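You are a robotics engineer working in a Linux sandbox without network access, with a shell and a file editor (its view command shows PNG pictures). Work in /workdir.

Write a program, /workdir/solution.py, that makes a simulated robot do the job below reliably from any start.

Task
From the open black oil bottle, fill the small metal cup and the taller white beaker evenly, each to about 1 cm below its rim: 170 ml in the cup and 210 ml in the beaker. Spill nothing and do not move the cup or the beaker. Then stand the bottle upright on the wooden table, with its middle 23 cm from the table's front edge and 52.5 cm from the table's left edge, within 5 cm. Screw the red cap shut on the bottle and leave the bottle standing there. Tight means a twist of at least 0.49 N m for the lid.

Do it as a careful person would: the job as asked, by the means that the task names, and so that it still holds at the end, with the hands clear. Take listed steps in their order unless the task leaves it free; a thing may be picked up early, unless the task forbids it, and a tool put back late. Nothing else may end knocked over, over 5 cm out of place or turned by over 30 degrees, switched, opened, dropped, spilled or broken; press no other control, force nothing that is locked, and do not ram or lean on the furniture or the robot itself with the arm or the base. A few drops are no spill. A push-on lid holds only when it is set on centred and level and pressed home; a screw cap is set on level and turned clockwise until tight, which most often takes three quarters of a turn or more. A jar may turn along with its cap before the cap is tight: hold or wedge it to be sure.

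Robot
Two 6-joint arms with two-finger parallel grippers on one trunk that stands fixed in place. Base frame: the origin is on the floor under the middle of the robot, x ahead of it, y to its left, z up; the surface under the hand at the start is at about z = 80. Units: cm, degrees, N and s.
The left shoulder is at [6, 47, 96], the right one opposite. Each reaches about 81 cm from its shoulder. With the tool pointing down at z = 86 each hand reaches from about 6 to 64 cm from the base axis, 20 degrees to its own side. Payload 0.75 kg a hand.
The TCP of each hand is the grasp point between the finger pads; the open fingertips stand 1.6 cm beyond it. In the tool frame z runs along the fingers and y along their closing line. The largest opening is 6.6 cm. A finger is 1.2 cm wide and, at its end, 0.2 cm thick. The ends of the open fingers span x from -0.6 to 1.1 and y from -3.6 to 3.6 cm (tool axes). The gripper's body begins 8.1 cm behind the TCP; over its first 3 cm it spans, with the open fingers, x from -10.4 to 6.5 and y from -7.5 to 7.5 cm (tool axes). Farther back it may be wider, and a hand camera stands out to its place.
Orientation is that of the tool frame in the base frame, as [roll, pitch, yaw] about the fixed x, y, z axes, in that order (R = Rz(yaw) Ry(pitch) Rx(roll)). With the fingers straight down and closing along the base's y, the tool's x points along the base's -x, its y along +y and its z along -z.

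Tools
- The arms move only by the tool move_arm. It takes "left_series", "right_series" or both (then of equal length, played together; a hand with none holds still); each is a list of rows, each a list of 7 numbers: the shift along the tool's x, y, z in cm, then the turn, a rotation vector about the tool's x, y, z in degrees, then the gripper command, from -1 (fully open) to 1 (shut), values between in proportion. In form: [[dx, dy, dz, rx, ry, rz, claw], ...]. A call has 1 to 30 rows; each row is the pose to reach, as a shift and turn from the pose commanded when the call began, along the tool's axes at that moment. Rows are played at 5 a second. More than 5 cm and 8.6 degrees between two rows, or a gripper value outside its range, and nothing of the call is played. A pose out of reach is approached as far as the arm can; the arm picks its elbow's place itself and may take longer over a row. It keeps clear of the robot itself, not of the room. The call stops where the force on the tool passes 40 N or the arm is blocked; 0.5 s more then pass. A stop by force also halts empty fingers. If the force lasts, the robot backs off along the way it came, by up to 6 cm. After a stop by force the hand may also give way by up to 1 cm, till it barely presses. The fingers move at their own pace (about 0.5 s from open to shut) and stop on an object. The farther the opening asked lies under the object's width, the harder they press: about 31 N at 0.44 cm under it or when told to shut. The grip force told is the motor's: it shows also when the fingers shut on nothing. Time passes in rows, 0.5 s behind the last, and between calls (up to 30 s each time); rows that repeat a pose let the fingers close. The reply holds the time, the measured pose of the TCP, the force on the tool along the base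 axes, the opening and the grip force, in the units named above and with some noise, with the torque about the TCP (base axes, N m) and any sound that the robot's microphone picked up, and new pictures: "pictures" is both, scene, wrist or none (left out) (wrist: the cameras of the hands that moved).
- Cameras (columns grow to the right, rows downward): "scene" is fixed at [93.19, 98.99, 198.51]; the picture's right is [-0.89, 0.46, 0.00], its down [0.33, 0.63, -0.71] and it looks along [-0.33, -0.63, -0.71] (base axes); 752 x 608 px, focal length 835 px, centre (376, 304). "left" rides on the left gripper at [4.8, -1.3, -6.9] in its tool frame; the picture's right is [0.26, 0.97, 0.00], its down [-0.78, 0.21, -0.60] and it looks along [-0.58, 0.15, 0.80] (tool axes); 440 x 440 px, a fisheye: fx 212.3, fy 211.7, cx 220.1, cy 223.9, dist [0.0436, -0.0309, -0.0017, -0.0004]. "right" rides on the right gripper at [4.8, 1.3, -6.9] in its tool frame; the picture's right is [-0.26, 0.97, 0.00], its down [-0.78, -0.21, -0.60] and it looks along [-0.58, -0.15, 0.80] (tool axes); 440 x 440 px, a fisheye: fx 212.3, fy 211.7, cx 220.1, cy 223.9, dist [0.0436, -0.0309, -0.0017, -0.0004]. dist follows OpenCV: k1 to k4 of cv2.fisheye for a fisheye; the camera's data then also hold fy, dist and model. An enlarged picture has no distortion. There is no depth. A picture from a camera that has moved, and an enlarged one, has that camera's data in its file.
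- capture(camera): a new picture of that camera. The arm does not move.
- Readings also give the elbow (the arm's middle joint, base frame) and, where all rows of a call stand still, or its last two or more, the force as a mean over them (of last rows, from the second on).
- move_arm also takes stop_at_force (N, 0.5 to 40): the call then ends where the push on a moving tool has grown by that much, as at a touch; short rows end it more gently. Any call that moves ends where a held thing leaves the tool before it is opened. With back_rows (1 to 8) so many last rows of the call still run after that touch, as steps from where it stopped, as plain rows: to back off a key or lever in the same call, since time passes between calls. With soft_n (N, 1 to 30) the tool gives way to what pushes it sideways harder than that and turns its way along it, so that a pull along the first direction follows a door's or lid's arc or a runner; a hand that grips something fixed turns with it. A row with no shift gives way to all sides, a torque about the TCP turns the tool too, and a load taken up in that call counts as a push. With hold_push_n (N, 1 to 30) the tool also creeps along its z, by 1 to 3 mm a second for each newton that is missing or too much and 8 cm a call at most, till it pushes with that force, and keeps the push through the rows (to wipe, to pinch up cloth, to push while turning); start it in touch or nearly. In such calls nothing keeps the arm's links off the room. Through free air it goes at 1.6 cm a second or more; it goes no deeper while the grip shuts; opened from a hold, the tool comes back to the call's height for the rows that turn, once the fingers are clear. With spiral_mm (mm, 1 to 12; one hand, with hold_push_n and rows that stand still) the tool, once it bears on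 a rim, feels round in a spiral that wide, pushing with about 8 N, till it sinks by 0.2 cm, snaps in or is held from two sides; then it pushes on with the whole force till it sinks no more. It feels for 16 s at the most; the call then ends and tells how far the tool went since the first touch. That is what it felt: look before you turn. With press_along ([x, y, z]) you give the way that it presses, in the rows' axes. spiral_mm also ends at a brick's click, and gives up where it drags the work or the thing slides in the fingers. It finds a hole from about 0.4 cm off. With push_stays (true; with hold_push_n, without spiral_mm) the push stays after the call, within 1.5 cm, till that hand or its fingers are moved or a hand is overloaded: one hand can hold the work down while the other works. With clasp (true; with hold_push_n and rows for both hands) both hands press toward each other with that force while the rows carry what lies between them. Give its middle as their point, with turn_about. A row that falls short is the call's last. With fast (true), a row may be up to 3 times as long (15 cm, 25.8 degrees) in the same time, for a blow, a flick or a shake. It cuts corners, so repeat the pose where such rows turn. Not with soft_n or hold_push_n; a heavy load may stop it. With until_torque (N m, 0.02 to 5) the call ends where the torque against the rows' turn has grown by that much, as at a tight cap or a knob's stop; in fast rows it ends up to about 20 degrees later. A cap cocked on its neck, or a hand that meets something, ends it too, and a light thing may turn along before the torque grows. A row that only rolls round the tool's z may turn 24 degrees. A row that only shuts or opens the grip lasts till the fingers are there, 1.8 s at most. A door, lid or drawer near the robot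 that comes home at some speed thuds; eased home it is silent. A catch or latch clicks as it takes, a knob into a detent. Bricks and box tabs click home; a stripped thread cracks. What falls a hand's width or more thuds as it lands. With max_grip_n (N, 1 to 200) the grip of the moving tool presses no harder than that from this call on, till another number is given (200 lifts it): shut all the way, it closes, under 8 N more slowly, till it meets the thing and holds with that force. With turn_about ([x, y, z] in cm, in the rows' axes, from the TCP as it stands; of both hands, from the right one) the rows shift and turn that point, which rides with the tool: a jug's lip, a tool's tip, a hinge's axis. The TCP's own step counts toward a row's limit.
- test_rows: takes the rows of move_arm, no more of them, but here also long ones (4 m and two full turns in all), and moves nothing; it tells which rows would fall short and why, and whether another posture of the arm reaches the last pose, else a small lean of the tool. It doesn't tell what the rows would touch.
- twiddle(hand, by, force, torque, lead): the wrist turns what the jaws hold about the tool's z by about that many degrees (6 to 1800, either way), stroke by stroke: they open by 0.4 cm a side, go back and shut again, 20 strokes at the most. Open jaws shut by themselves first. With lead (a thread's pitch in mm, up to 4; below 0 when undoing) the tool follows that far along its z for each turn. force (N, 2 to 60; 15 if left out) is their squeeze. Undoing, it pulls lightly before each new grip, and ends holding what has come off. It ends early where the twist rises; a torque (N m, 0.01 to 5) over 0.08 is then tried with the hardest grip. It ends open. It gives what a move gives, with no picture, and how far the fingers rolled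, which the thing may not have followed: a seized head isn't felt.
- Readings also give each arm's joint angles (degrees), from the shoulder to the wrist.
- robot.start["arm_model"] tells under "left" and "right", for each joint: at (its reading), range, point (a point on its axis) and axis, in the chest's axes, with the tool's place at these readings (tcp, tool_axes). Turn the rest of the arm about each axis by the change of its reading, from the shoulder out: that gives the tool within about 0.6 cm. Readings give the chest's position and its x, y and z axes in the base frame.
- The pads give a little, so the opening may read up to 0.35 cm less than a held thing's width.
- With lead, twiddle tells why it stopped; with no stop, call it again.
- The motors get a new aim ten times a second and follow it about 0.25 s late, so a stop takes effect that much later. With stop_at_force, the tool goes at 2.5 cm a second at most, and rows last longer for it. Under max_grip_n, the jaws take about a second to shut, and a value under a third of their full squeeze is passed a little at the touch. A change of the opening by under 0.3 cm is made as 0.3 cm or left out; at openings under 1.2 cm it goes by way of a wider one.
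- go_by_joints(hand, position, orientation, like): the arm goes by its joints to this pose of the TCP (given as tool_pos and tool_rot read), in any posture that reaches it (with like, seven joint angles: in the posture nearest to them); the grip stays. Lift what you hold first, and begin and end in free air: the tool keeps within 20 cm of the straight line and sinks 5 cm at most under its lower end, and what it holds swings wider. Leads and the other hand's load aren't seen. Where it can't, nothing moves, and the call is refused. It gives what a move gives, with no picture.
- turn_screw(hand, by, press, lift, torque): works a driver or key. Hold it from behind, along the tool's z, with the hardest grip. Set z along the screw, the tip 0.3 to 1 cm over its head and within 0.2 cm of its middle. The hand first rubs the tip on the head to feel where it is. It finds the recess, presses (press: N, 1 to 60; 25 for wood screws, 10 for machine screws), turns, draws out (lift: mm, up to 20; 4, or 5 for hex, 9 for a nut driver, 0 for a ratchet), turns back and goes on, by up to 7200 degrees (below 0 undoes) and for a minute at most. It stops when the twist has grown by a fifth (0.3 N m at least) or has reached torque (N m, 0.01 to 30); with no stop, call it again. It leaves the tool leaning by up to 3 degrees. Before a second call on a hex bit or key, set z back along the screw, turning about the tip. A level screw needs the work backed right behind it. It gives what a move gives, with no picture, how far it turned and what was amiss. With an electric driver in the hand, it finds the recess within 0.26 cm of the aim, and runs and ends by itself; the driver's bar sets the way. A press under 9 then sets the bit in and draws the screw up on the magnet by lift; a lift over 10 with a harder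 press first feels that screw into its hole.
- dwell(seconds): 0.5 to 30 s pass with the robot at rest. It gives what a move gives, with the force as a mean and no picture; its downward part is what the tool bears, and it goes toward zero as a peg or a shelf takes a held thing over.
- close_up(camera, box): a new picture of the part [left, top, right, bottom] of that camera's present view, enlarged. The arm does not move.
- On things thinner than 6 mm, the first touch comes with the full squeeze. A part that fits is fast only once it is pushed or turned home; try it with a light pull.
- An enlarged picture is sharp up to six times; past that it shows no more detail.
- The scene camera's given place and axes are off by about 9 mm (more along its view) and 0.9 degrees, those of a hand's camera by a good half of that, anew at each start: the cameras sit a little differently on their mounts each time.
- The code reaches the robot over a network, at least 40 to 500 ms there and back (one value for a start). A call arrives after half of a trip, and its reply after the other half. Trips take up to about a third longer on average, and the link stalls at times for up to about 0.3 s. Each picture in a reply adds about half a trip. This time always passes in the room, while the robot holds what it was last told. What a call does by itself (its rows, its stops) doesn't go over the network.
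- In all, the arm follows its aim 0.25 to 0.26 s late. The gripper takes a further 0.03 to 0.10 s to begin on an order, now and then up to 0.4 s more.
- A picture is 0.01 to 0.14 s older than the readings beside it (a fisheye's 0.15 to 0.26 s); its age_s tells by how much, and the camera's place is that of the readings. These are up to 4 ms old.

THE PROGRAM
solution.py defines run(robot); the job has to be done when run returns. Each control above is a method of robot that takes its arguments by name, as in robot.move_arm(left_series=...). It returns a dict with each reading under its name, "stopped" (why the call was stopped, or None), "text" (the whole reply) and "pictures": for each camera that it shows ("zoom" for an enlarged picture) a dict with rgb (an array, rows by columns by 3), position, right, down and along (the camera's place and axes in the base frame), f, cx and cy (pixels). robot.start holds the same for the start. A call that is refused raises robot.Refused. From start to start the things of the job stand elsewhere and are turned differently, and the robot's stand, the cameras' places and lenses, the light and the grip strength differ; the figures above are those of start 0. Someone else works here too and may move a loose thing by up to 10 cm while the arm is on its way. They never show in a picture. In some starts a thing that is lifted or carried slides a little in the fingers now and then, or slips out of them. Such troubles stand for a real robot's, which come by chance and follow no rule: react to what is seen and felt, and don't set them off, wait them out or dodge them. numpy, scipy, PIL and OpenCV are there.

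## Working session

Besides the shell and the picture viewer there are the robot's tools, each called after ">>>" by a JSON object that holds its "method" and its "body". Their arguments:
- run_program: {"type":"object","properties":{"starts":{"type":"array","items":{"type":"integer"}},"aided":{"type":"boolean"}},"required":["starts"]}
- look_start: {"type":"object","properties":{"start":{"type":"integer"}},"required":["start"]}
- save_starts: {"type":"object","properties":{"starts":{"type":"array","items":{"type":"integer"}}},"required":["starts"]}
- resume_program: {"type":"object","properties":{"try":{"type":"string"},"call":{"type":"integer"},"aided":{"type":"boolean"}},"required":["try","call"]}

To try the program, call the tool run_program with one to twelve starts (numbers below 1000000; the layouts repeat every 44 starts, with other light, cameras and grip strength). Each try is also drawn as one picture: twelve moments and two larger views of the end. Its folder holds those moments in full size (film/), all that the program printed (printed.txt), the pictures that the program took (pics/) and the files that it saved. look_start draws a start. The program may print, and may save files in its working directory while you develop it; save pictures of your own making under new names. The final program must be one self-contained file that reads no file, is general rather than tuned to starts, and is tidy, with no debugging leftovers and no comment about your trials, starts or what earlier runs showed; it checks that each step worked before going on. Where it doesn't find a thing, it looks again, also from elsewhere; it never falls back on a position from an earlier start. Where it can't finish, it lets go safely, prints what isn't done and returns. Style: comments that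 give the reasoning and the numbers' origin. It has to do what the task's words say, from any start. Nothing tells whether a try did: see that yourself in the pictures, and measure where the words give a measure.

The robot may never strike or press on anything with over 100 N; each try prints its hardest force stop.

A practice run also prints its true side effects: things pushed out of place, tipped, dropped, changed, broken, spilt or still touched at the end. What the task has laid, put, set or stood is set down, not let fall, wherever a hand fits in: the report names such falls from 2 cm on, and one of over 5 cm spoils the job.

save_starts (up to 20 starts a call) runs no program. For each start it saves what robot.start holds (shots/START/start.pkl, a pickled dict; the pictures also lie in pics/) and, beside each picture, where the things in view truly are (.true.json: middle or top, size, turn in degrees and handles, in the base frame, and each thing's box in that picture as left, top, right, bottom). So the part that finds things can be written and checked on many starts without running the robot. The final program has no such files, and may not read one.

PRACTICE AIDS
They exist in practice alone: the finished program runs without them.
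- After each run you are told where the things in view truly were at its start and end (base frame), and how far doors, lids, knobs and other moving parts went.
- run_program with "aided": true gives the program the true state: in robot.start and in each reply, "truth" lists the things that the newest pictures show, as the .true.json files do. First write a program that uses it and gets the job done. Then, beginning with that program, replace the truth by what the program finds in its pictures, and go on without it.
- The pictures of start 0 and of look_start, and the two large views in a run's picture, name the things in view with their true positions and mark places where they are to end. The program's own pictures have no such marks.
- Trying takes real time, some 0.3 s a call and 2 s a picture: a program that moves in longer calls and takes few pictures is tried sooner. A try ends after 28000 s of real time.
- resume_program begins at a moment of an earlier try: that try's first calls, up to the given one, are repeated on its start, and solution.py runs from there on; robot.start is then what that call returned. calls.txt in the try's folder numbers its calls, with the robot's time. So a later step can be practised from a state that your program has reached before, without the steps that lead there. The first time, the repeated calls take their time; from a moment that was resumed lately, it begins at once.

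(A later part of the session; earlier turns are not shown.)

```bash
cd /workdir && cat final.sh && ./final.sh && wc -l solution.py && grep -n -i "truth\|DBG\|open(\|trial\|earlier run\|start 0\|pickle" solution.py | head -30
```

```text
#!/bin/bash
# the file to hand in: no debugging lines, no helpers
cd /workdir
cat src/[a-y]_*.py src/z_run.py | grep -v '#DBG' > ${1:-solution.py}
echo >> ${1:-solution.py}
python3 - ${1:-solution.py} <<'PY'
import sys,re
p=sys.argv[1]; s=open(p).read().rstrip('\n')+'\n'; open(p,'w').write(s); compile(s,p,'exec'); print(len(s.splitlines()),'lines, longest',max(map(len,s.splitlines())))
PY
python3 dev/lint.py ${1:-solution.py}
2588 lines, longest 108
unused globals []
unused local eye in visible
unused methods []
unread attrs []
2588 solution.py
719:    """One arm. Its readings lie some degrees from the truth, nearly all of it a fixed offset in
1642:            trial = Pour(vessel, way, side)
1643:            if not hand.kin.solve(trial.bottle(90.0, 3.0) @ inverse(grasp)):
1645:            poses = trial.poses(space)
1646:            drop = np.interp(85.0, Pour.TILTS, trial.heights)
1648:                pour = copy.copy(trial)
```

```bash
cd /workdir && sed -n 1,520p solution.py
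```

```text
"""Fills the cup and the beaker from the oil bottle, stands the bottle at its place and caps it.

The table, the things and the cameras' true poses are found by fitting known outlines to the edges
in pictures. The arms' readings are some degrees off, so each arm is calibrated by its own camera
wherever it has to be exact. The right hand takes the bottle by its flat sides and tilts it about
its lip while a camera reads the level in the vessel. It then stands the bottle and keeps hold of
it, while the left hand sets the cap on and turns it until the twist shows that it is tight.

Every step plans from the state it finds and checks its result. When a thing has been moved or has
slipped, the step raises Setback and is done anew. What can't be done ends the job with the hands
clear, and is printed.
"""

import contextlib
import copy
import itertools
import math

import cv2
import numpy as np
from scipy import ndimage
from scipy.optimize import least_squares
from scipy.sparse.csgraph import dijkstra
from scipy.spatial.distance import cdist
from scipy.spatial.transform import Rotation

UP = np.array([0.0, 0.0, 1.0])


class Unfinished(Exception):
    """A step can't be done; the text says why."""


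class Setback(Exception):
    """Something is not as planned; the step may be planned and tried anew."""


# ---------------------------------------------------------------------------------------------
# Geometry. A pose is a 4 x 4 matrix; lengths are in cm and angles in degrees.
# ---------------------------------------------------------------------------------------------

def unit(v):
    v = np.asarray(v, float)
    return v / np.linalg.norm(v, axis=-1, keepdims=True)


def rot_y(a):
    c, s = math.cos(math.radians(a)), math.sin(math.radians(a))
    return np.array([[c, 0.0, s], [0.0, 1.0, 0.0], [-s, 0.0, c]])


def rot_z(a):
    c, s = math.cos(math.radians(a)), math.sin(math.radians(a))
    return np.array([[c, -s, 0.0], [s, c, 0.0], [0.0, 0.0, 1.0]])


def rot_vec(v):
    return cv2.Rodrigues(np.radians(np.asarray(v, float)))[0]


def vec_of(R):
    return Rotation.from_matrix(R).as_rotvec(degrees=True)


def heading(a):
    return rot_z(a)[:, 0]


def azimuth(v):
    return math.degrees(math.atan2(v[1], v[0]))


def wrap(a, period=360.0):
    return (a + period / 2) % period - period / 2


def angle_between(a, b):
    return math.degrees(math.acos(np.clip(unit(a) @ unit(b), -1.0, 1.0)))


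def pose(R=None, p=(0.0, 0.0, 0.0)):
    T = np.eye(4)
    if R is not None:
        T[:3, :3] = R
    T[:3, 3] = p
    return T


def inverse(T):
    return pose(T[:3, :3].T, -T[:3, :3].T @ T[:3, 3])


def apply(T, points):
    return np.asarray(points, float) @ T[:3, :3].T + T[:3, 3]


def shifted(T, d):
    return pose(T[:3, :3], T[:3, 3] + d)


def turned(T, v, about):
    """T turned by the rotation vector v (base axes) about a point."""
    R = rot_vec(v)
    return pose(R @ T[:3, :3], about + R @ (T[:3, 3] - about))


def gap(A, B):
    """Distance and angle between two poses."""
    cos = (np.trace(A[:3, :3].T @ B[:3, :3]) - 1) / 2
    return np.linalg.norm(A[:3, 3] - B[:3, 3]), math.degrees(math.acos(np.clip(cos, -1, 1)))


def blend(A, B, t):
    R = A[:3, :3] @ rot_vec(t * vec_of(A[:3, :3].T @ B[:3, :3]))
    return pose(R, (1 - t) * A[:3, 3] + t * B[:3, 3])


def line(A, B, step=2.5, turn=5.0):
    """Poses from just after A up to B, evenly spaced."""
    d, a = gap(A, B)
    n = max(1, math.ceil(max(d / step, a / turn)))
    return [blend(A, B, (i + 1) / n) for i in range(n)]


def tool_axes(az, pitch):
    """Fingers toward azimuth az and pitched down by pitch, with the hand's camera below them."""
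    return rot_z(az) @ rot_y(90.0 + pitch)


# ---------------------------------------------------------------------------------------------
# The arms
# ---------------------------------------------------------------------------------------------

JOINTS = [0, 1, 3, 4, 5, 6]     # the third of the seven joints in the readings is a dummy
OPEN, SHUT = -1.0, 1.0
FULL_OPENING = 6.6
# Half width of each joint's friction band, unloaded: it stays put until its command is this far off.
FRICTION = np.array([0.16, 0.25, 0.42, 0.15, 0.25, 0.17])
# The shoulder's burden is the torque of gravity on it, in degrees of sag. As measured with a load at
# growing reach, its motor lifts freely up to this burden, slowly at 0.1 more and not at all at 0.2 more.
EASY_BURDEN = 2.25


class Kinematics:
    """Closed-form model of one arm (waist, shoulder, elbow, three wrist axes through a point)."""

    def __init__(self, start, side):
        m = start["arm_model"][side]
        chest = np.array(start["chest position"])
        pts = np.array(m["point"]) + chest
        self.sign = m["axis"][0][2]                     # the left arm's readings are mirrored
        self.shoulder = pts[1]
        self.upper = np.linalg.norm(pts[3] - pts[1])
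        self.fore = np.linalg.norm(pts[5] - pts[3])
        self.hand = np.linalg.norm(np.array(m["tcp"]) + chest - pts[5])
        upper = rot_z(-self.sign * m["at"][0]) @ (pts[3] - pts[1])
        self.bend = math.degrees(math.atan2(upper[0], upper[2])) - m["at"][1]
        self.low, self.high = np.array(m["range"])[JOINTS].T

    def moved(self, offset, shift):
        """This arm with its joints' zeros off by offset and its base by shift."""
        kin = copy.copy(self)
        kin.shoulder, kin.low, kin.high = self.shoulder + shift, self.low + offset, self.high + offset
        return kin

    def chain(self, q):
        """Elbow, wrist and tool pose at the joint angles q."""
        waist = rot_z(self.sign * q[0])
        elbow = self.shoulder + self.upper * (waist @ rot_y(q[1] + self.bend))[:, 2]
        fore = waist @ rot_y(q[1] + q[2])
        wrist = elbow + self.fore * fore[:, 2]
        R = fore @ rot_z(self.sign * q[3]) @ rot_y(q[4]) @ rot_z(self.sign * q[5])
        return elbow, wrist, pose(R, wrist + self.hand * R[:, 2])

    def solve(self, T):
        """Both wrist solutions for a pose, elbow up; joint ranges are not applied."""
        w = T[:3, 3] - self.hand * T[:3, 2] - self.shoulder
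        d = math.sqrt(w @ w)
        if not 12.0 < d < self.upper + self.fore - 0.05:
            return []
        az = azimuth(w)
        lean = math.degrees(math.atan2(math.hypot(w[0], w[1]), w[2]))
        a = math.degrees(math.acos((self.upper ** 2 + d * d - self.fore ** 2) / (2 * self.upper * d)))
        b = math.degrees(math.acos((self.fore ** 2 + d * d - self.upper ** 2) / (2 * self.fore * d)))
        q1 = lean - a - self.bend
        M = (rot_z(az) @ rot_y(lean + b)).T @ T[:3, :3]
        pitch = math.degrees(math.acos(max(-1.0, min(1.0, M[2, 2]))))
        r1 = math.degrees(math.atan2(M[1, 2], M[0, 2]))
        r2 = math.degrees(math.atan2(M[2, 1], -M[2, 0]))
        s = self.sign
        return [np.array([s * az, q1, lean + b - q1, wrap(s * (r1 + f)), k * pitch, wrap(s * (r2 + f))])
                for k, f in ((1, 0.0), (-1, 180.0))]

    def sag(self, q, load):
        """How far the joints' commands must lie beyond q to bear the arm and a load (kg). The factors
        (degrees per cm of lever) come from comparing commands with readings in free air."""
        elbow, wrist, T = self.chain(q)
        links = np.diff([self.shoulder, elbow, wrist, T[:3, 3]], axis=0)
        upper, fore, hand = links @ heading(self.sign * q[0])
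        forearm = rot_z(self.sign * q[0]) @ rot_y(q[1] + q[2])
        droop = (0.4 + load) * np.array([T[1, 2], -T[0, 2], 0.0])
        return np.array([
            0.0, -0.1 - 0.035 * upper - 0.021 * fore - 0.008 * hand - 0.017 * load * (upper + fore + hand),
            -0.013 * fore - 0.005 * hand - 0.008 * load * (fore + hand),
            self.sign * forearm[:, 2] @ droop, (forearm @ rot_z(self.sign * q[3]))[:, 1] @ droop, 0.0])

    def burden(self, q, load):
        return -self.sag(q, load)[1]

    def margin(self, q):
        """Degrees to the nearest joint stop, to the stretched elbow or to the straight wrist."""
        return min((q - self.low).min(), (self.high - q).min(), q[2] - self.bend - 8.0,
                   abs(q[4]) - 8.0)

    def follow(self, q, poses):
        """Joint angles along a path of poses that begins near q, or None where it breaks."""
        out = []
        for T in poses:
            near = [s for s in self.solve(T) if s[4] * q[4] > 0]
            if not near:
                return None
            nxt = q + wrap(near[0] - q)
            if np.abs(nxt - q).max() > 45.0:
                return None
            out.append(nxt)
            q = nxt
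        return out


# One sigma of the six joint offsets (degrees), and of the arm's place in the scene camera's frame (cm).
ERROR_SPREAD = np.array([1.2, 1.2, 1.2, 2.5, 1.5, 2.5, 1.5, 1.5, 0.6])

# The gripper as balls (x, y, z, radius in tool axes): wrist and motor, the fingers' rails, the
# camera, and the block opposite the camera. Their bounds are those given for the gripper's body.
GRIPPER_BALLS = np.array(
    [[0, 0, -20, 4.5], [0, 0, -16, 4.2], [0, 0, -12, 4.0]]
    + [[x, y, -9.6, 2.2] for x in (-1.5, 1.5) for y in (-5.6, -2.8, 0.0, 2.8, 5.6)]
    + [[4.6, 0, -8.8, 2.4], [4.2, 0, -12, 2.4]]
    + [[-5, 0, -12, 3.0], [-7.8, 0, -10.5, 3.2], [-8.2, 0, -13.5, 3.2]])
# One finger, with y from its pad.
FINGER_BALLS = np.array([[0.3, 0.2, 1.1, 0.6], [0.3, 0.45, -0.3, 0.8], [0.2, 0.9, -2.0, 1.2],
                         [0.9, 1.6, -4.3, 1.6], [-0.9, 1.5, -4.5, 1.5], [1.0, 1.8, -6.5, 1.9],
                         [-1.0, 1.8, -6.5, 1.9]])


def hand_balls(opening):
    finger = FINGER_BALLS + [0, opening / 2, 0, 0]
    return np.concatenate([GRIPPER_BALLS, finger, finger * [1, -1, 1, 1]])


def placed(T, balls):
    return np.column_stack([apply(T, balls[:, :3]), balls[:, 3]])


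def body_balls(kin, q, opening):
    """The whole arm as balls in the base frame: five each for upper arm and forearm, then the hand."""
    elbow, wrist, T = kin.chain(q)
    t = np.linspace(0.0, 0.8, 5)[:, None]
    links = np.concatenate([kin.shoulder + t * (elbow - kin.shoulder), elbow + t * (wrist - elbow)])
    return np.concatenate([np.column_stack([links, [5.5, 5, 5, 5, 5.5, 6, 5.5, 4.5, 4.5, 4.5]]),
                           placed(T, hand_balls(opening))])


# ---------------------------------------------------------------------------------------------
# Pictures
# ---------------------------------------------------------------------------------------------

class View:
    """A picture with its camera. T is the camera's pose (x right, y down, z along the view)."""

    def __init__(self, data, camera):
        self.camera = camera
        self.rgb = np.asarray(data["rgb"])
        self.f = np.array([data["f"], data.get("fy", data["f"])], float)
        self.c = np.array([data["cx"], data["cy"]], float) - 0.5    # pixel middles are whole numbers
        self.dist = np.asarray(data["dist"]) if data.get("model") == "fisheye" else None
        u, _, vt = np.linalg.svd(np.array([data["right"], data["down"], data["along"]], float).T)
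        self.given = pose(u @ vt, data["position"])
        self.T = self.given
        self.pixels = self.rgb.astype(np.float32)
        self.hidden = np.zeros(self.rgb.shape[:2], np.uint8)
        if self.dist is not None:       # a fisheye's picture is round
            self.hidden[:] = 1
            cv2.circle(self.hidden, tuple(int(v) for v in self.c), int(1.06 * self.f[0]), 0, -1)
        self.maps = {}
        # The weakest edge that counts: a few times what the picture's grain alone gives.
        slope = ndimage.gaussian_filter(self.pixels.mean(2), 1.2, order=(0, 1))
        self.grain = max(1.0, 4.0 * float(np.percentile(np.abs(slope), 40)))

    def copy(self):
        """The same picture with its own mask of what is hidden."""
        view = copy.copy(self)
        view.hidden, view.maps = self.hidden.copy(), {}
        return view

    def usable(self, uv):
        """Whether these pixels lie in the picture and nothing known hides them."""
        h, w = self.hidden.shape
        u, v = np.rint(uv[..., 0]).astype(int), np.rint(uv[..., 1]).astype(int)
        inside = (u >= 3) & (u < w - 3) & (v >= 3) & (v < h - 3)
        return inside & (self.hidden[np.clip(v, 0, h - 1), np.clip(u, 0, w - 1)] == 0)

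    def warp(self, t):
        k, s = self.dist, t * t
        return t * (1 + s * (k[0] + s * (k[1] + s * (k[2] + s * k[3]))))

    def project(self, points, T=None):
        T = self.T if T is None else T
        p = (np.asarray(points, float) - T[:3, 3]) @ T[:3, :3]
        if self.dist is None:
            return self.c + self.f * p[..., :2] / np.maximum(p[..., 2:], 1e-3)
        r = np.maximum(np.linalg.norm(p[..., :2], axis=-1, keepdims=True), 1e-9)
        t = np.arctan2(r, p[..., 2:])
        return self.c + self.f * p[..., :2] / r * (self.warp(np.minimum(t, 1.4)) + np.maximum(t - 1.4, 0))


# ---------------------------------------------------------------------------------------------
# Shapes, and how their outlines are found in a picture
# ---------------------------------------------------------------------------------------------

GREY = np.array([[1, 1, 1]]) / 3.0
COLOUR = np.array([[1 / 3, 1 / 3, 1 / 3], [0.9, 0.0, -0.9]])
WOOD = np.array([[-1.0, 0.0, 1.0]])             # grows from the orange table to anything else
REDNESS = np.array([[-0.55, 1.0, -0.15]])       # grows from the red cap to anything else


def box_ring(z, a, b, r, n=10):
    """Rectangle of half sides a and b with corners of radius r, at height z."""
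    t = np.linspace(0.0, np.pi / 2, n)
    quarter = np.stack([a - r + r * np.cos(t), b - r + r * np.sin(t), np.full(n, z)], 1)
    return np.concatenate([quarter, quarter[::-1] * [-1, 1, 1], quarter * [-1, -1, 1],
                           quarter[::-1] * [1, -1, 1]])


def circle(z, r, n=72):
    t = np.linspace(0.0, 2 * np.pi, n, endpoint=False)
    return np.stack([r * np.cos(t), r * np.sin(t), np.full(n, z)], 1)


class Shape:
    """A solid through level rings, origin under its middle. channels are the colour mixes in
    which its edge shows; with one mix only, that must grow from the inside to the outside."""

    def __init__(self, rings, channels, rim=None):
        self.rings, self.channels, self.rim = rings, channels, rim
        self.points = np.concatenate(rings)
        self.low, self.high = self.points.min(0), self.points.max(0)
        self.middle = (self.low + self.high) / 2
        self.height = self.high[2]

    def outline(self, eye, count=150):
        """Points of the outline as seen from eye (own frame) and the outward direction at each."""
        ahead = unit(self.middle - eye)
        side = unit(np.cross(ahead, [0.02, 0.01, 1.0]))
        axes = np.array([side, np.cross(ahead, side), ahead]).T

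        def flat(p):
            q = (p - eye) @ axes
            return q[:, :2] / np.maximum(q[:, 2:], 0.3)

        every = flat(self.points)
        corner, scale = every.min(0), 380.0 / np.ptp(every, axis=0).max()
        mask = np.zeros((400, 400), np.uint8)
        points, outward, probes = [], [], []
        spacing = cv2.arcLength(cv2.convexHull(every.astype(np.float32)), True) / count
        for lower, upper in zip(self.rings, self.rings[1:]):
            p = np.concatenate([lower, upper])
            p = p[cv2.convexHull(flat(p).astype(np.float32), returnPoints=False)[:, 0]]
            uv = flat(p)
            cv2.fillConvexPoly(mask, np.int32(((uv - corner) * scale + 10) * 16), 1, shift=4)
            along = np.roll(p, -1, 0) - p
            length = np.linalg.norm(np.roll(uv, -1, 0) - uv, axis=1)
            ends = np.cumsum(length)
            s = np.arange(spacing / 2, ends[-1], spacing)
            k = np.searchsorted(ends, s)
            on = p[k] + along[k] * (1 - (ends[k] - s) / length[k])[:, None]
            out = unit(np.cross(along[k], on - eye))
            out *= np.sign(((on - p.mean(0)) * out).sum(1))[:, None]
            probe = flat(on) * scale + 2.2 * unit(flat(on + 0.01 * out) - flat(on))
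            points.append(on), outward.append(out), probes.append(probe - corner * scale + 10)
        points, outward = np.concatenate(points), np.concatenate(outward)
        u, v = np.clip(np.rint(np.concatenate(probes)).astype(int), 0, 399).T
        free = mask[v, u] == 0
        points, outward = points[free], outward[free]
        if self.rim and eye[2] > self.height + 0.2 * np.linalg.norm(eye[:2]):
            # The inner edge of a rim lies inside the outline but shows as well.
            if self.high[0] - self.rim < 0.15:      # so thin that its outer edge is not told apart
                low = points[:, 2] < self.height - 1e-6
                points, outward = points[low], outward[low]
            ring = circle(self.height, self.rim, count // 2)
            out = unit(np.cross(np.cross(UP, ring), ring - eye))
            out *= np.sign((out[:, :2] * ring[:, :2]).sum(1))[:, None]
            points, outward = np.concatenate([points, ring]), np.concatenate([outward, out])
        return points, outward


class Segments:
    """Straight edges, each (from, to, a point on its inner side); used like a Shape."""

    def __init__(self, edges, channels):
        self.edges, self.channels = np.array(edges, float), channels
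        self.middle = np.zeros(3)

    def visible(self, eye):
        return self.edges

    def outline(self, eye, count=150):
        edges = self.visible(eye)
        lengths = np.linalg.norm(edges[:, 1] - edges[:, 0], axis=1)
        points, outward = [], []
        for (a, b, inner), share in zip(edges, lengths / lengths.sum()):
            on = a + np.linspace(0.06, 0.94, max(5, round(count * share)))[:, None] * (b - a)
            out = unit(np.cross(b - a, on - eye))
            points.append(on), outward.append(out * np.sign(((on - inner) * out).sum(1))[:, None])
        return np.concatenate(points), np.concatenate(outward)


class Slab(Segments):
    """A table top, origin in the middle of its upper face."""

    def __init__(self, depth, width, thickness, channels):
        self.thickness = thickness
        c = [np.array([x * depth / 2, y * width / 2, 0.0]) for x, y in ((1, 1), (-1, 1), (-1, -1), (1, -1))]
        super().__init__([(c[i], c[(i + 1) % 4], np.zeros(3)) for i in range(4)], channels)

    def visible(self, eye):
        # Where the eye is beyond a side, that side shows, and the outline is its lower edge.
        edges = self.edges.copy()
        for edge in edges:
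            middle = (edge[0] + edge[1]) / 2
            if (eye - middle) @ middle > 0:
                edge[:2, 2] = -self.thickness
        return edges


def sample(image, uv):
    uv = uv.astype(np.float32)
    flat = uv.reshape(-1, uv.shape[-2], 2)
    out = cv2.remap(image, flat[..., 0], flat[..., 1], cv2.INTER_LINEAR, borderMode=cv2.BORDER_REPLICATE)
    return out.reshape(uv.shape[:-1] + image.shape[2:])


def edge_profiles(view, uv, normal, reach, channels, blur=1.0):
    """Edge strength at whole pixel steps from -reach to reach along each normal."""
    pad = int(3 * blur) + 1
    steps = np.arange(-reach - pad, reach + pad + 1.0)
    across = np.stack([-normal[:, 1], normal[:, 0]], 1)
    grid = uv[:, None] + steps[None, :, None] * normal[:, None]
    strip = sum(sample(view.pixels, grid + k * blur * across[:, None]) for k in (-2, -1, 0, 1, 2)) / 5
    slope = ndimage.gaussian_filter1d(strip @ channels.T, blur, axis=1, order=1)[:, pad:-pad]
    strength = np.maximum(slope[..., 0], 0) if len(channels) == 1 else np.linalg.norm(slope, axis=2)
    return strength * blur * view.usable(grid[:, pad:-pad])


def find_edges(view, shape, T, reach, count=150):
    """For a shape at pose T: its outline's points in view (own frame), the edge found near each in
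    the picture (NaN for none), the outline's normal there, and the share of it that is in view."""
    points, outward = shape.outline(apply(inverse(T), view.T[:3, 3]), count)
    uv = view.project(apply(T, points))
    normal = unit(view.project(apply(T, points + 0.01 * outward)) - uv)
    seen = view.usable(uv)
    if seen.sum() < 8:
        return points[:0], uv[:0], normal[:0], 0.0
    points, uv, normal = points[seen], uv[seen], normal[seen]
    reach = int(math.ceil(reach)) + 1
    strength = edge_profiles(view, uv, normal, reach, shape.channels)
    # Of the local peaks take the strongest, with a leaning toward the expected place.
    inner = strength[:, 1:-1]
    peak = (inner >= strength[:, :-2]) & (inner > strength[:, 2:]) & (inner > view.grain)
    offsets = np.arange(-reach + 1.0, reach)
    k = np.argmax(peak * np.sqrt(inner) * np.exp(-0.7 * (offsets / reach) ** 2), 1)
    rows = np.arange(len(k))
    a, b, c = (strength[rows, k + i] for i in range(3))
    shift = offsets[k] + 0.5 * (a - c) / np.minimum(a - 2 * b + c, -1e-6)
    return points, uv + np.where(peak[rows, k], shift, np.nan)[:, None] * normal, normal, seen.mean()


# ---------------------------------------------------------------------------------------------
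# Fitting poses of cameras and things to the edges in pictures
# ---------------------------------------------------------------------------------------------

class Node:
    """A pose to be fitted. spread holds how far it may be off at first (one sigma): three shifts
    and three turns about the pivot, along axes (the base's by default). Zero keeps it fixed."""

    def __init__(self, T, spread=(0.0,) * 6, pivot=(0.0, 0.0, 0.0), axes=None):
        self.prior, self.spread = T.copy(), np.array(spread, float)
        self.pivot = apply(T, pivot)
        self.axes = np.eye(3) if axes is None else axes
        self.x = np.zeros(6)            # the offset from the prior, in sigmas

    @property
    def T(self):
        d = self.x * self.spread
        return shifted(turned(self.prior, self.axes @ d[3:], self.pivot), self.axes @ d[:3])

    def motion(self, points):
        """How base-frame points that ride on this pose move with x: (points, 3, 6)."""
        arm = points - self.pivot - self.axes @ (self.x * self.spread)[:3]
        turn = np.radians(np.cross(self.axes.T[None], arm[:, None])).transpose(0, 2, 1)
        return np.concatenate([np.broadcast_to(self.axes, turn.shape), turn], 2) * self.spread


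class Sight:
    """One shape in one picture. After a fit, match is the share of its outline in view that lies
    on an edge, and shown the share that is in view."""

    def __init__(self, view, camera, shape, thing, slack=0.03, count=150):
        self.view, self.camera, self.shape, self.thing = view, camera, shape, thing
        self.slack, self.count = slack, count       # slack: how true the shape is, cm
        self.match = self.shown = 0.0

    def slopes(self, points, nodes):
        """Pixels of the points (own frame), and how they move with the nodes' x."""
        self.view.T = self.camera.T
        world = apply(self.thing.T, points)
        uv = self.view.project(world)
        lens = np.stack([self.view.project(world + 0.01 * e) - uv for e in np.eye(3)], 2) / 0.01
        J = np.zeros((len(uv), 2, 6 * len(nodes)))
        for i, node in enumerate(nodes):
```

```bash
cd /workdir && sed -n 520,1040p solution.py
```

```text
        for i, node in enumerate(nodes):
            sign = (node is self.thing) - (node is self.camera)
            if sign:
                J[:, :, 6 * i:6 * i + 6] = sign * lens @ node.motion(world)
        return uv, J, np.linalg.norm(lens, axis=2).mean(1)

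    def outline(self, count):
        self.view.T = self.camera.T
        T = self.thing.T
        points, outward = self.shape.outline(apply(inverse(T), self.view.T[:3, 3]), count)
        uv = self.view.project(apply(T, points))
        return points, unit(self.view.project(apply(T, points + 0.01 * outward)) - uv)


BINS = 16


def edge_maps(view, channels, shrink, spread):
    """For each of 16 edge directions, a map of 0 to 1 of such edges within spread pixels."""
    key = (channels.tobytes(), shrink)
    if key not in view.maps:
        small = cv2.resize(view.pixels, None, fx=1 / shrink, fy=1 / shrink, interpolation=cv2.INTER_AREA)
        small = cv2.GaussianBlur(small, (0, 0), 0.8) @ channels.T.astype(np.float32)
        gy, gx = np.gradient(small, axis=(0, 1))
        total = (gx * gx + gy * gy).sum(2) + 1e-3
        hidden = cv2.resize(view.hidden, small.shape[1::-1], interpolation=cv2.INTER_NEAREST) > 0
        maps = []
        for a in np.arange(BINS) * 2 * math.pi / BINS:
            g = gx * math.cos(a) + gy * math.sin(a)
            g = (np.maximum(g, 0) ** 2 if len(channels) == 1 else g * g).sum(2)
            m = g / (g + 25.0) * (g / total) ** 2       # half at 5 grey levels a pixel
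            m[hidden] = 0.25
            maps.append(m)
        view.maps[key] = {0: np.array(maps)}
    levels = view.maps[key]
    if spread not in levels:
        disc = cv2.getStructuringElement(cv2.MORPH_ELLIPSE, (spread | 1, spread | 1))
        levels[spread] = np.array([cv2.GaussianBlur(cv2.dilate(m, disc), (0, 0), 0.5 * spread)
                                   for m in levels[0]])
    return levels[spread]


def edge_score(view, channels, uv, normal, shrink, spread):
    """Mean of the edge maps at outlines uv (..., points, 2) with those normals."""
    maps = edge_maps(view, channels, shrink, spread)
    k = np.rint(np.arctan2(normal[..., 1], normal[..., 0]) * BINS / (2 * math.pi)).astype(int) % BINS
    u, v = (np.floor((uv[..., i] + 0.5) / shrink).astype(int) for i in (0, 1))
    h, w = maps.shape[1:]
    inside = (u >= 0) & (u < w) & (v >= 0) & (v < h)
    return np.where(inside, maps[k, np.clip(v, 0, h - 1), np.clip(u, 0, w - 1)], 0.25).mean(-1)


def search(sights, nodes, shrink=1, spreads=(9, 9, 5, 5, 3, 3, 2, 2), tries=1500):
    """Coarse fit: draws poses from the priors and narrows in on those whose outlines meet edges."""
    rng = np.random.default_rng(0)
    free = np.concatenate([n.spread > 0 for n in nodes])
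    mean, cov = np.concatenate([n.x for n in nodes]), np.diag(free * 1.3)
    for spread in spreads:
        here = np.concatenate([n.x for n in nodes])
        x = mean + rng.multivariate_normal(np.zeros(len(mean)), cov, tries, method="eigh") * free
        score = -0.002 * (x * x).sum(1)
        for s in sights:
            points, normal = s.outline(s.count // 2)
            uv, J, _ = s.slopes(points, nodes)
            moved = uv + ((x - here) @ J.reshape(-1, len(here)).T).reshape(tries, -1, 2)
            score += edge_score(s.view, s.shape.channels, moved, normal, shrink, spread)
        best = x[np.argsort(-score)[:tries // 25]]
        mean, cov = best[:len(best) // 2].mean(0), 1.5 * np.cov(best.T)
        for i, node in enumerate(nodes):
            node.x = mean[6 * i:6 * i + 6].copy()


def refine(sights, nodes, reaches=(4.0, 2.5, 1.5, 1.0)):
    """Fine fit by robust least squares. A reach counts in tolerances: 1 px plus the shape's slack.
    Returns the covariance of the nodes' x."""
    for reach in reaches:
        rows, misses, scales, weights = [], [], [], []
        for s in sights:
            s.view.T = s.camera.T
            ppcm = s.view.f[0] / np.linalg.norm(apply(s.thing.T, s.shape.middle) - s.view.T[:3, 3])
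            points, edge, normal, s.shown = find_edges(
                s.view, s.shape, s.thing.T, 1.5 * reach * (1.0 + s.slack * ppcm), s.count)
            found = np.isfinite(edge[:, 0])
            s.match = 0.0
            if found.sum() < 6:
                continue
            uv, J, scale = s.slopes(points[found], nodes)
            tolerance = 1.0 + s.slack * scale
            miss = ((edge[found] - uv) * normal[found]).sum(1) / tolerance
            s.match = (np.abs(miss) < 1.0).sum() / len(found)
            rows.append(np.einsum("ni,nij->nj", normal[found], J) / tolerance[:, None])
            misses.append(miss), scales.append(np.full(len(miss), 0.5 * reach))
            # Neighbours on an outline share their errors: it counts as some 25 points of 0.5 tolerance.
            weights.append(np.full(len(miss), 100.0 / s.count))
        here = np.concatenate([n.x for n in nodes])
        H = np.eye(len(here))
        if not rows:
            break
        J, miss, scale, weight = map(np.concatenate, (rows, misses, scales, weights))
        step = np.zeros(len(here))
        for _ in range(6):
            w = weight / (1 + ((miss - J @ step) / scale) ** 2) ** 2
            H = J.T @ (J * w[:, None]) + np.eye(len(here))
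            step = np.linalg.solve(H, J.T @ (w * miss) - here)
        for i, node in enumerate(nodes):
            node.x = node.x + step[6 * i:6 * i + 6]
    for s in sights:
        s.view.T = s.camera.T
    return np.linalg.inv(H)


# ---------------------------------------------------------------------------------------------
# The things of the job. Their measures were taken from enlarged pictures from many sides.
# ---------------------------------------------------------------------------------------------

TABLE_Z = 80.0
TABLE_DEPTH, TABLE_WIDTH = 60.0, 105.0
TABLE = Slab(TABLE_DEPTH - 0.3, TABLE_WIDTH - 0.35, 3.95, WOOD)     # its edges are rounded
CUP = Shape([circle(0.0, 2.78), circle(7.5, 3.28)], COLOUR, rim=3.15)
BEAKER = Shape([circle(0.0, 3.0), circle(9.0, 3.39)], COLOUR, rim=3.19)
CAP = Shape([circle(0.0, 1.96), circle(1.8, 1.93), circle(2.15, 1.84)], REDNESS)
# In the hand the cap's top may glare white, and what lies behind it may be of any colour.
HELD_CAP = Shape(CAP.rings, np.concatenate([REDNESS, COLOUR[1:]]))
CAP_HOLD = 1.3      # the pads' height on the cap, which leaves the fingertips 0.5 cm over the table
# After a fall the cap may rest on its top, or on its side (top toward -x, origin under the hold).
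FLIPPED_CAP = Shape([CAP.height * UP - ring for ring in CAP.rings[::-1]], REDNESS)
LYING_CAP = Shape([apply(pose(rot_y(-90.0), [CAP_HOLD, 0.0, CAP.high[0]]), r) for r in CAP.rings], REDNESS)
BOTTLE = Shape([box_ring(*row) for row in (
    (0.0, 5.2, 2.15, 1.4), (0.3, 5.65, 2.65, 2.0), (1.0, 5.83, 2.72, 1.8), (15.0, 5.8, 2.75, 1.95),
    (15.7, 5.5, 2.66, 2.0), (16.4, 4.9, 2.2, 1.35), (17.1, 4.16, 1.95, 1.3), (17.8, 3.4, 2.1, 1.5),
    (18.5, 2.7, 2.25, 1.95), (19.1, 2.1, 2.05, 1.9), (19.6, 1.67, 1.67, 1.67),
    (21.04, 1.67, 1.67, 1.67))], GREY)

MOUTH = Shape([circle(-0.02, 1.66), circle(0.0, 1.66)], GREY)      # the bottle's black opening

FULL_WEIGHT = 0.6       # kg, by the sag of the arm that holds the bottle
OIL_DENSITY = 0.00087   # kg per ml

# The neck ends 1.25 cm above its dark wall: there the cap bears, and there the oil begins to fall.
NECK_TOP = 22.3
SEATED = 20.75          # height of the cap's lower edge on the bottle, before it is turned
BOTTLE_BOXES = np.array([[5.83, 2.75, 15.7], [4.9, 2.4, 17.2], [3.4, 2.2, 19.2], [1.7, 1.7, NECK_TOP]])
BOTTLE_BALLS = np.array(
    [[x, 0, z, 2.85] for x in (-3, 0, 3) for z in (2.9, 5.9, 8.9, 11.9, 14.2)]
    + [[0, 0, 17.0, 2.4], [0, 0, 19.2, 1.8]]
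    + [[*p, 0.0] for p in (*circle(NECK_TOP, 1.67, 8), *box_ring(0.0, 5.6, 2.55, 1.8, 2))])
CAP_BALLS = np.array([[*p, 0.0] for p in circle(0.0, 1.96, 8)] + [[0, 0, 1.1, 1.1]])

# One finger as the hand's camera sees it (tool axes, y from its pad): the two corners of the tip,
# and points far back on the inner and the outer ridge.
FINGER = np.array([[0.86, 0.05, 1.71], [-0.13, 0.0, 1.57], [-2.71, 0.72, -5.64], [2.13, 2.93, -4.68]])
# The bulge of its root, which hides more of the picture.
FINGER_ROOT = np.array([[x, y, z] for x, z in ((1.9, -3.6), (2.8, -4.6), (2.9, -6.0), (2.0, -8.5),
                                                (-2.7, -6.3), (-2.2, -8.5)) for y in (0.7, 3.0)])


def finger_edges(opening):
    edges = []
    for side in (1, -1):
        a, b, c, d = (FINGER + [0, opening / 2, 0]) * [1, side, 1]
        inner = (a + b + c + d) / 4
        edges += [(a, b, inner), (b, c, inner), (a, d, inner)]
    return Segments(edges, GREY)


def hide_solid(view, points, grow=3):
    """Marks what a convex solid (base-frame corners) covers in a picture."""
    i, j = np.triu_indices(len(points), 1)
    t = np.linspace(0.0, 1.0, 7)[:, None, None]
    cloud = (points[i] * (1 - t) + points[j] * t).reshape(-1, 3)
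    ahead = unit(cloud - view.T[:3, 3]) @ view.T[:3, 2] > 0.2
    if ahead.sum() > 2:
        hull = cv2.convexHull(np.clip(view.project(cloud[ahead]), -3000, 3000).astype(np.int32))
        cv2.fillConvexPoly(view.hidden, hull, 1)
        cv2.polylines(view.hidden, [hull], True, 1, 2 * grow + 1)
        view.maps.clear()


def hide_shape(view, shape, T, grow=2):
    for rings in zip(shape.rings, shape.rings[1:]):
        points = apply(T, np.concatenate(rings))
        if (unit(points - view.T[:3, 3]) @ view.T[:3, 2]).max() > 0.3:
            hull = cv2.convexHull(np.clip(view.project(points), -3000, 3000).astype(np.int32))
            cv2.fillConvexPoly(view.hidden, hull, 1)
            cv2.polylines(view.hidden, [hull], True, 1, 2 * grow + 1)
    view.maps.clear()


def hide_fingers(view, tool, opening):
    for side in (1, -1):
        for part in (np.concatenate([FINGER, FINGER[3:] * [1, 0.25, 1]]), FINGER_ROOT):
            hide_solid(view, apply(tool, (part + [0, opening / 2, 0]) * [1, side, 1]))


# ---------------------------------------------------------------------------------------------
# Moving the hands
# ---------------------------------------------------------------------------------------------

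class Hand:
    """One arm. Its readings lie some degrees from the truth, nearly all of it a fixed offset in
    each joint. Those are fitted to what its camera sees, and joints and pose have them added."""

    def __init__(self, rig, side):
        self.rig, self.side = rig, side
        self.nominal = self.kin = Kinematics(rig.robot.start, side)
        self.errors = np.zeros(9)       # six joint offsets and the base's shift in the scene's frame
        self.fixes = []                 # (joint readings, camera pose as seen, its weight)
        self.claw = OPEN
        self.commanded = self.read_pose     # move_arm's rows count from this
        self.in_step = False            # whether that is known exactly
        self.edges = np.zeros((2, 6))   # learnt corrections to each friction band's two edges
        self.load = 0.0                 # kg in the fingers
        self.touching = False           # whether the hand or its load rests against something
        self.held = None                # the thing in the fingers
        self.width = 0.0                # the opening on it
        self.grasp = self.taken = np.eye(4)     # its pose in the tool's frame, now and as it was taken
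        self.slide = np.zeros(6)        # the fitted step between these two
        self.mount = inverse(self.read_pose) @ View(rig.robot.start["pictures"][side], side).given

    def reading(self, name):
        return self.rig.last[f"{self.side}_{name}"]

    @property
    def read_pose(self):
        R = Rotation.from_euler("xyz", self.reading("tool_rot"), degrees=True).as_matrix()
        return pose(R, self.reading("tool_pos"))

    @property
    def read_joints(self):
        """The joint readings are rounded to 0.1 degree; the tool's pose gives them finer."""
        q = np.array(self.reading("joint angles"))[JOINTS]
        finer = self.nominal.follow(q, [self.read_pose])
        return finer[0] if finer and np.abs(finer[0] - q).max() < 0.3 else q

    @property
    def joints(self):
        return self.read_joints + self.errors[:6]

    @property
    def pose(self):
        return self.kin.chain(self.joints)[2]

    @property
    def opening(self):
        return self.reading("opening")

    def add_fix(self, camera, covariance):
        """Takes in that the camera is now seen at this pose (covariance: shift in cm and turn in
        degrees, base axes). Fixed offsets leave about 0.15 cm and 0.25 degrees unexplained."""
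        covariance = covariance + np.diag([0.15] * 3 + [0.25] * 3) ** 2
        self.fixes.append((self.read_joints, camera, np.linalg.cholesky(np.linalg.inv(covariance)).T))

        def misses(errors):
            kin, out = self.nominal.moved(errors[:6], errors[6:]), [errors / ERROR_SPREAD]
            for age, (q, seen, weight) in enumerate(reversed(self.fixes[-8:])):
                T = kin.chain(q + errors[:6])[2] @ self.mount
                miss = np.concatenate([T[:3, 3] - seen[:3, 3], vec_of(T[:3, :3] @ seen[:3, :3].T)])
                out.append(weight @ miss * (1.0 if age else 2.0))   # the newest is the nearest
            return np.concatenate(out)

        self.errors = least_squares(misses, self.errors, loss="soft_l1", f_scale=2.0).x
        self.kin = self.nominal.moved(self.errors[:6], self.errors[6:])

    def play(self, poses, claw=None, **options):
        """Commands the poses (as readings), one a row. Returns why the robot stopped, or None."""
        if claw is not None:
            self.claw = claw
        # A row may be 5 cm and 8.6 degrees long at most.
        poses = [T for A, B in zip([self.commanded] + poses, poses) for T in line(A, B, 4.8, 8.3)]
        for i in range(0, len(poses), 30):
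            part = poses[i:i + 30]
            steps = [inverse(self.commanded) @ T for T in part]
            rows = [[*map(float, D[:3, 3]), *map(float, vec_of(D[:3, :3])), float(self.claw)]
                    for D in steps]
            stopped = self.rig.call("move_arm", **{f"{self.side}_series": rows}, **options)["stopped"]
            if stopped:
                # The robot now commands the pose it had reached, and the joints have sunk from there.
                q = self.joints
                sunk = np.clip(-self.kin.sag(q, self.load) / self.band(q), -1.0, 1.0)
                self.commanded, self.in_step = self.order(q, sunk), False
                self.synchronise()
                return stopped
            self.commanded = part[-1]
        return None

    def band(self, q):
        """Half the width of the joints' friction bands, which grow with what the joints bear."""
        band = FRICTION * (1.0 + self.load)
        band[1] = FRICTION[1] + 0.5 * self.kin.burden(q, self.load)
        return band

    def order(self, q, slack=0.0):
        """The command that brings the arm to q; slack is the way each joint is going, from -1 to 1."""
        lead = slack * self.band(q) + (self.edges[0] * (1 - slack) + self.edges[1] * (1 + slack)) / 2
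        return self.nominal.chain(q - self.errors[:6] + self.kin.sag(q, self.load) + lead)[2]

    def learn(self, q, slack):
        """Corrects, by how far each joint ended from q, the edge of its band at which it was driven."""
        miss, band = q - self.joints, self.band(q)
        for edge, way in ((0, -1.0), (1, 1.0)):
            driven = way * slack > 0.9
            own = self.edges[edge] = np.clip(self.edges[edge] + 0.8 * miss * driven, -0.8, 0.8)
            # A band's width is known to a half, so the other edge is dragged along.
            self.edges[1 - edge] = np.clip(self.edges[1 - edge], own - band, own + band)

    def drive(self, path, speed=14.0, spin=28.0, **options):
        """Moves through closely spaced postures, with a soft start and end (at most speed cm/s and
        spin degrees/s). Each joint's command leads by its friction band in the way it goes, and in
        the end returns to the band's middle, where the joint doesn't creep."""
        knots = np.array([self.joints] + list(path))
        poses = [self.kin.chain(q)[2] for q in knots]
        steps, turns = np.array(list(map(gap, poses[:-1], poses[1:]))), np.diff(knots, axis=0)
        overload = [self.kin.burden(q, self.load) - EASY_BURDEN for q in knots[1:]]
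        lifting = np.interp(overload, [-0.05, 0.03, 0.11], [42.0, 8.0, 2.0])     # degrees/s
        cost = np.max([steps[:, 0] / speed, steps[:, 1] / spin, np.abs(turns).max(1) / (1.5 * spin),
                       -turns[:, 1] / lifting], axis=0)
        ends = np.concatenate([[0.0], np.cumsum(cost + 1e-6)])
        n = max(1, math.ceil(ends[-1] * 5 * math.pi / 2))
        times = ends[-1] * (1 - np.cos(math.pi * np.arange(n + 1) / n)) / 2
        joints = np.stack([np.interp(times, ends, column) for column in knots.T], 1)
        slack, commands = np.zeros(6), []
        for before, q in zip(joints, joints[1:]):
            slack = np.clip(slack + (q - before) / 0.04, -1.0, 1.0)
            commands.append(self.order(q, slack))
        stopped = self.play(commands + [commands[-1]] * 2 + [self.order(joints[-1])], **options)
        pressing = self.touching and self.claw == SHUT
        if not stopped and not pressing and "out of reach" not in self.rig.last["text"]:
            self.learn(joints[-1], slack)
        return stopped

    def move(self, T, **options):
        """Moves straight to a pose."""
        path = self.kin.follow(self.joints, line(self.pose, T, 1.0, 2.0))
        if path is None:
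            raise Setback(f"the {self.side} arm has no straight way to where it should go")
        return self.drive(path, **options)

    def settle(self, T, within=0.15, tries=3, **options):
        """Corrects until the hand is at T."""
        for _ in range(tries):
            d, a = gap(self.pose, T)
            if d < within and a < 5 * within:
                break
            stopped = self.move(T, speed=4.0, spin=12.0, **options)
            if stopped:
                return stopped
        return None

    def lower(self, T, most, lag):
        """Goes straight down from T, by most cm at most, until the hand is left lag cm behind (the
        soft joints then press with about 6 N a cm). Returns how far it sank."""
        self.touching = True
        for depth in np.arange(0.4, most + lag + 0.4, 0.4):
            for _ in range(3):      # a stop by force may be the joints' friction alone
                if not self.move(shifted(T, -depth * UP), speed=2.0):
                    break
            if depth - (T[2, 3] - self.pose[2, 3]) > lag:
                break
        return T[2, 3] - self.pose[2, 3]

    def jump(self, q):
        """Goes by the joints to the posture q. Returns why the robot stopped, or None."""
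        T = self.order(q)
        like = np.zeros(7)
        like[JOINTS] = q - self.errors[:6]
        angles = Rotation.from_matrix(T[:3, :3]).as_euler("xyz", degrees=True)
        reply = self.rig.call("go_by_joints", hand=self.side, position=T[:3, 3].tolist(),
                              orientation=angles.tolist(), like=like.tolist())
        self.in_step = not reply["stopped"]
        self.commanded = T if self.in_step else self.read_pose
        return reply["stopped"]

    def go(self, path, **options):
        """Drives through postures. Rows name poses only, which don't tell the two rolls of a straight
        wrist apart, so within 12 degrees of straight the arm goes by its joints."""
        for straight, part in itertools.groupby(path, lambda q: abs(q[4]) < 12.0):
            part, stopped = list(part), None
            with contextlib.suppress(self.rig.robot.Refused):
                while straight and part and not stopped:
                    stopped, part = self.jump(part[:6][-1]), part[6:]
            if stopped := stopped or part and self.drive(part, **options):
                return stopped
        return None

    def synchronise(self, lifts=(0.0,)):
        """Rows count from the pose last commanded, which at the start and after a stop no reading
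        tells. A move by the joints, here to where the arm already is, names its pose outright."""
        for lift in lifts:
            if not self.in_step:
                with contextlib.suppress(self.rig.robot.Refused):
                    self.jump(self.joints - [0.5 * lift, lift, 0, 0, 0, 0])

    def grip(self, claw, rows=1, **options):
        return self.play([self.commanded] * rows, claw=claw, **options)

    def hold(self, thing, grasp):
        self.held, self.grasp, self.width = thing, grasp, self.opening
        self.taken, self.slide = grasp, np.zeros(6)
        self.load, self.edges = thing.weight, np.zeros((2, 6))

    def let_go(self):
        """Opens the fingers, with the command set to where the unloaded arm stays put."""
        thing, self.held = self.held, None
        self.load, self.edges = 0.0, np.zeros((2, 6))
        self.play([self.order(self.joints)], claw=self.claw)
        self.grip(OPEN, 2)
        return thing

    def balls(self):
        balls = body_balls(self.kin, self.joints, self.opening)
        if self.held:
            return np.concatenate([balls, placed(self.pose @ self.grasp, self.held.balls)])
        return balls


class Rig:
    """The robot with its newest readings."""

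    def __init__(self, robot):
        self.robot = robot
        self.last = dict(robot.start)
        self.left, self.right = Hand(self, "left"), Hand(self, "right")
        self.hands = (self.right, self.left)

    def call(self, name, **arguments):
        reply = getattr(self.robot, name)(**arguments)
        self.last.update(reply)
        return reply

    def other(self, hand):
        return self.left if hand is self.right else self.right

    def look(self, camera):
        return View(self.call("capture", camera=camera)["pictures"][camera], camera)

    def zoom(self, view, points, margin=0.2, most=6.0):
        """An enlarged picture of the part of a camera's view that holds the points."""
        uv = view.project(points)
        size = np.array(view.rgb.shape[1::-1], float)
        middle = (uv.min(0) + uv.max(0)) / 2
        share = np.clip(((uv.max(0) - uv.min(0)) * (1 + 2 * margin) / size).max(), 1 / most, 0.9)
        half = size * share / 2
        middle = np.clip(middle, half, size - half)
        box = [float(v) for v in (*(middle - half), *(middle + half))]
        near = View(self.call("close_up", camera=view.camera, box=box)["pictures"]["zoom"], view.camera)
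        near.T = view.T @ inverse(view.given) @ near.given
        return near


# ---------------------------------------------------------------------------------------------
# Finding the table and the things on it
# ---------------------------------------------------------------------------------------------

def hide_balls(view, balls, grow=0.0):
    """Marks what balls (base frame) cover in a picture."""
    ring = circle(0.0, 1.0, 16)
    for ball in balls:
        to = ball[:3] - view.T[:3, 3]
        if to @ view.T[:3, 2] > ball[3] + grow:
            side = unit(np.cross(to, [0.01, 0.02, 1.0]))
            rim = ball[:3] + (ball[3] + grow) * ring @ np.array([side, np.cross(unit(to), side), to])
            cv2.fillConvexPoly(view.hidden, np.clip(view.project(rim), -3000, 3000).astype(np.int32), 1)
    view.maps.clear()


def grid(xs, ys, z):
    return np.stack(np.meshgrid(xs, ys, [z], indexing="ij"), -1)[:, :, 0]


def ramp(x, zero, one):
    return np.clip((x - zero) / (one - zero), 0.0, 1.0)


def rough_table(view):
    """The table's pose, by laying its rectangle over the orange of the picture seen from above."""
    xs, ys = np.arange(0.0, 120.0), np.arange(-110.0, 110.0)
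    uv = view.project(grid(xs, ys, TABLE_Z))
    r, _, b = np.moveaxis(sample(cv2.GaussianBlur(view.pixels, (0, 0), 1.5), uv), 2, 0)
    # Wood has less than 0.55 as much blue as red; floor, robot and wall have 0.7 or more.
    wood = ((2 * ramp(b / (r + 1), 0.72, 0.58) * ramp(r, 40, 70) - 1) * view.usable(uv)).astype(np.float32)
    border = 5
    mask = np.pad(np.ones((int(TABLE_DEPTH), int(TABLE_WIDTH)), np.float32), border, constant_values=-1)
    score = cv2.matchTemplate(wood, mask, cv2.TM_CCORR)
    i, j = np.unravel_index(score.argmax(), score.shape)
    if score[i, j] < 0.2 * TABLE_DEPTH * TABLE_WIDTH:
        return None
    return pose(None, [xs[i] + (mask.shape[0] - 1) / 2, ys[j] + (mask.shape[1] - 1) / 2, TABLE_Z])


def wood_colour(view, table):
    uv = view.project(apply(table, grid(np.linspace(-27, 27, 28), np.linspace(-50, 50, 50), 0.0)))
    colours = sample(view.pixels, uv)[view.usable(uv)]
    return np.median(colours, 0) if len(colours) else np.median(view.pixels, (0, 1))


# How much a colour, as a share of the wood's in each channel, looks like each thing. Anything
# grey has well over the wood's share of blue; the cap has about half its share of green.
def looks_black(c):
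    return ramp(c[..., 2] / c[..., 0], 1.1, 1.35) * (0.4 + 0.6 * ramp(c[..., 0], 0.55, 0.35))


def looks_grey(c):
    return ramp(c[..., 2] / c[..., 0], 1.03, 1.25) * ramp(c[..., 0], 0.15, 0.35)


def looks_red(c):
    return ramp(c[..., 1] / c[..., 0], 0.9, 0.7)


def red_area(view, point):
    """How many square cm show the cap's red within 3 cm of a point. The cap has a fifth as much
    green as red, except where it glares, and the wood 0.7."""
    square = grid(np.arange(-3.0, 3.0, 0.1), np.arange(-3.0, 3.0, 0.1), 0.0) @ view.T[:3, :3].T
    uv = view.project(point + square)
    colours = sample(view.pixels, uv) + 3
    return 0.01 * (view.usable(uv) & (colours[..., 1] < 0.5 * colours[..., 0])).sum()


class Thing:
    """A thing of the job. T is its pose as last seen (origin under its middle), or None."""
```

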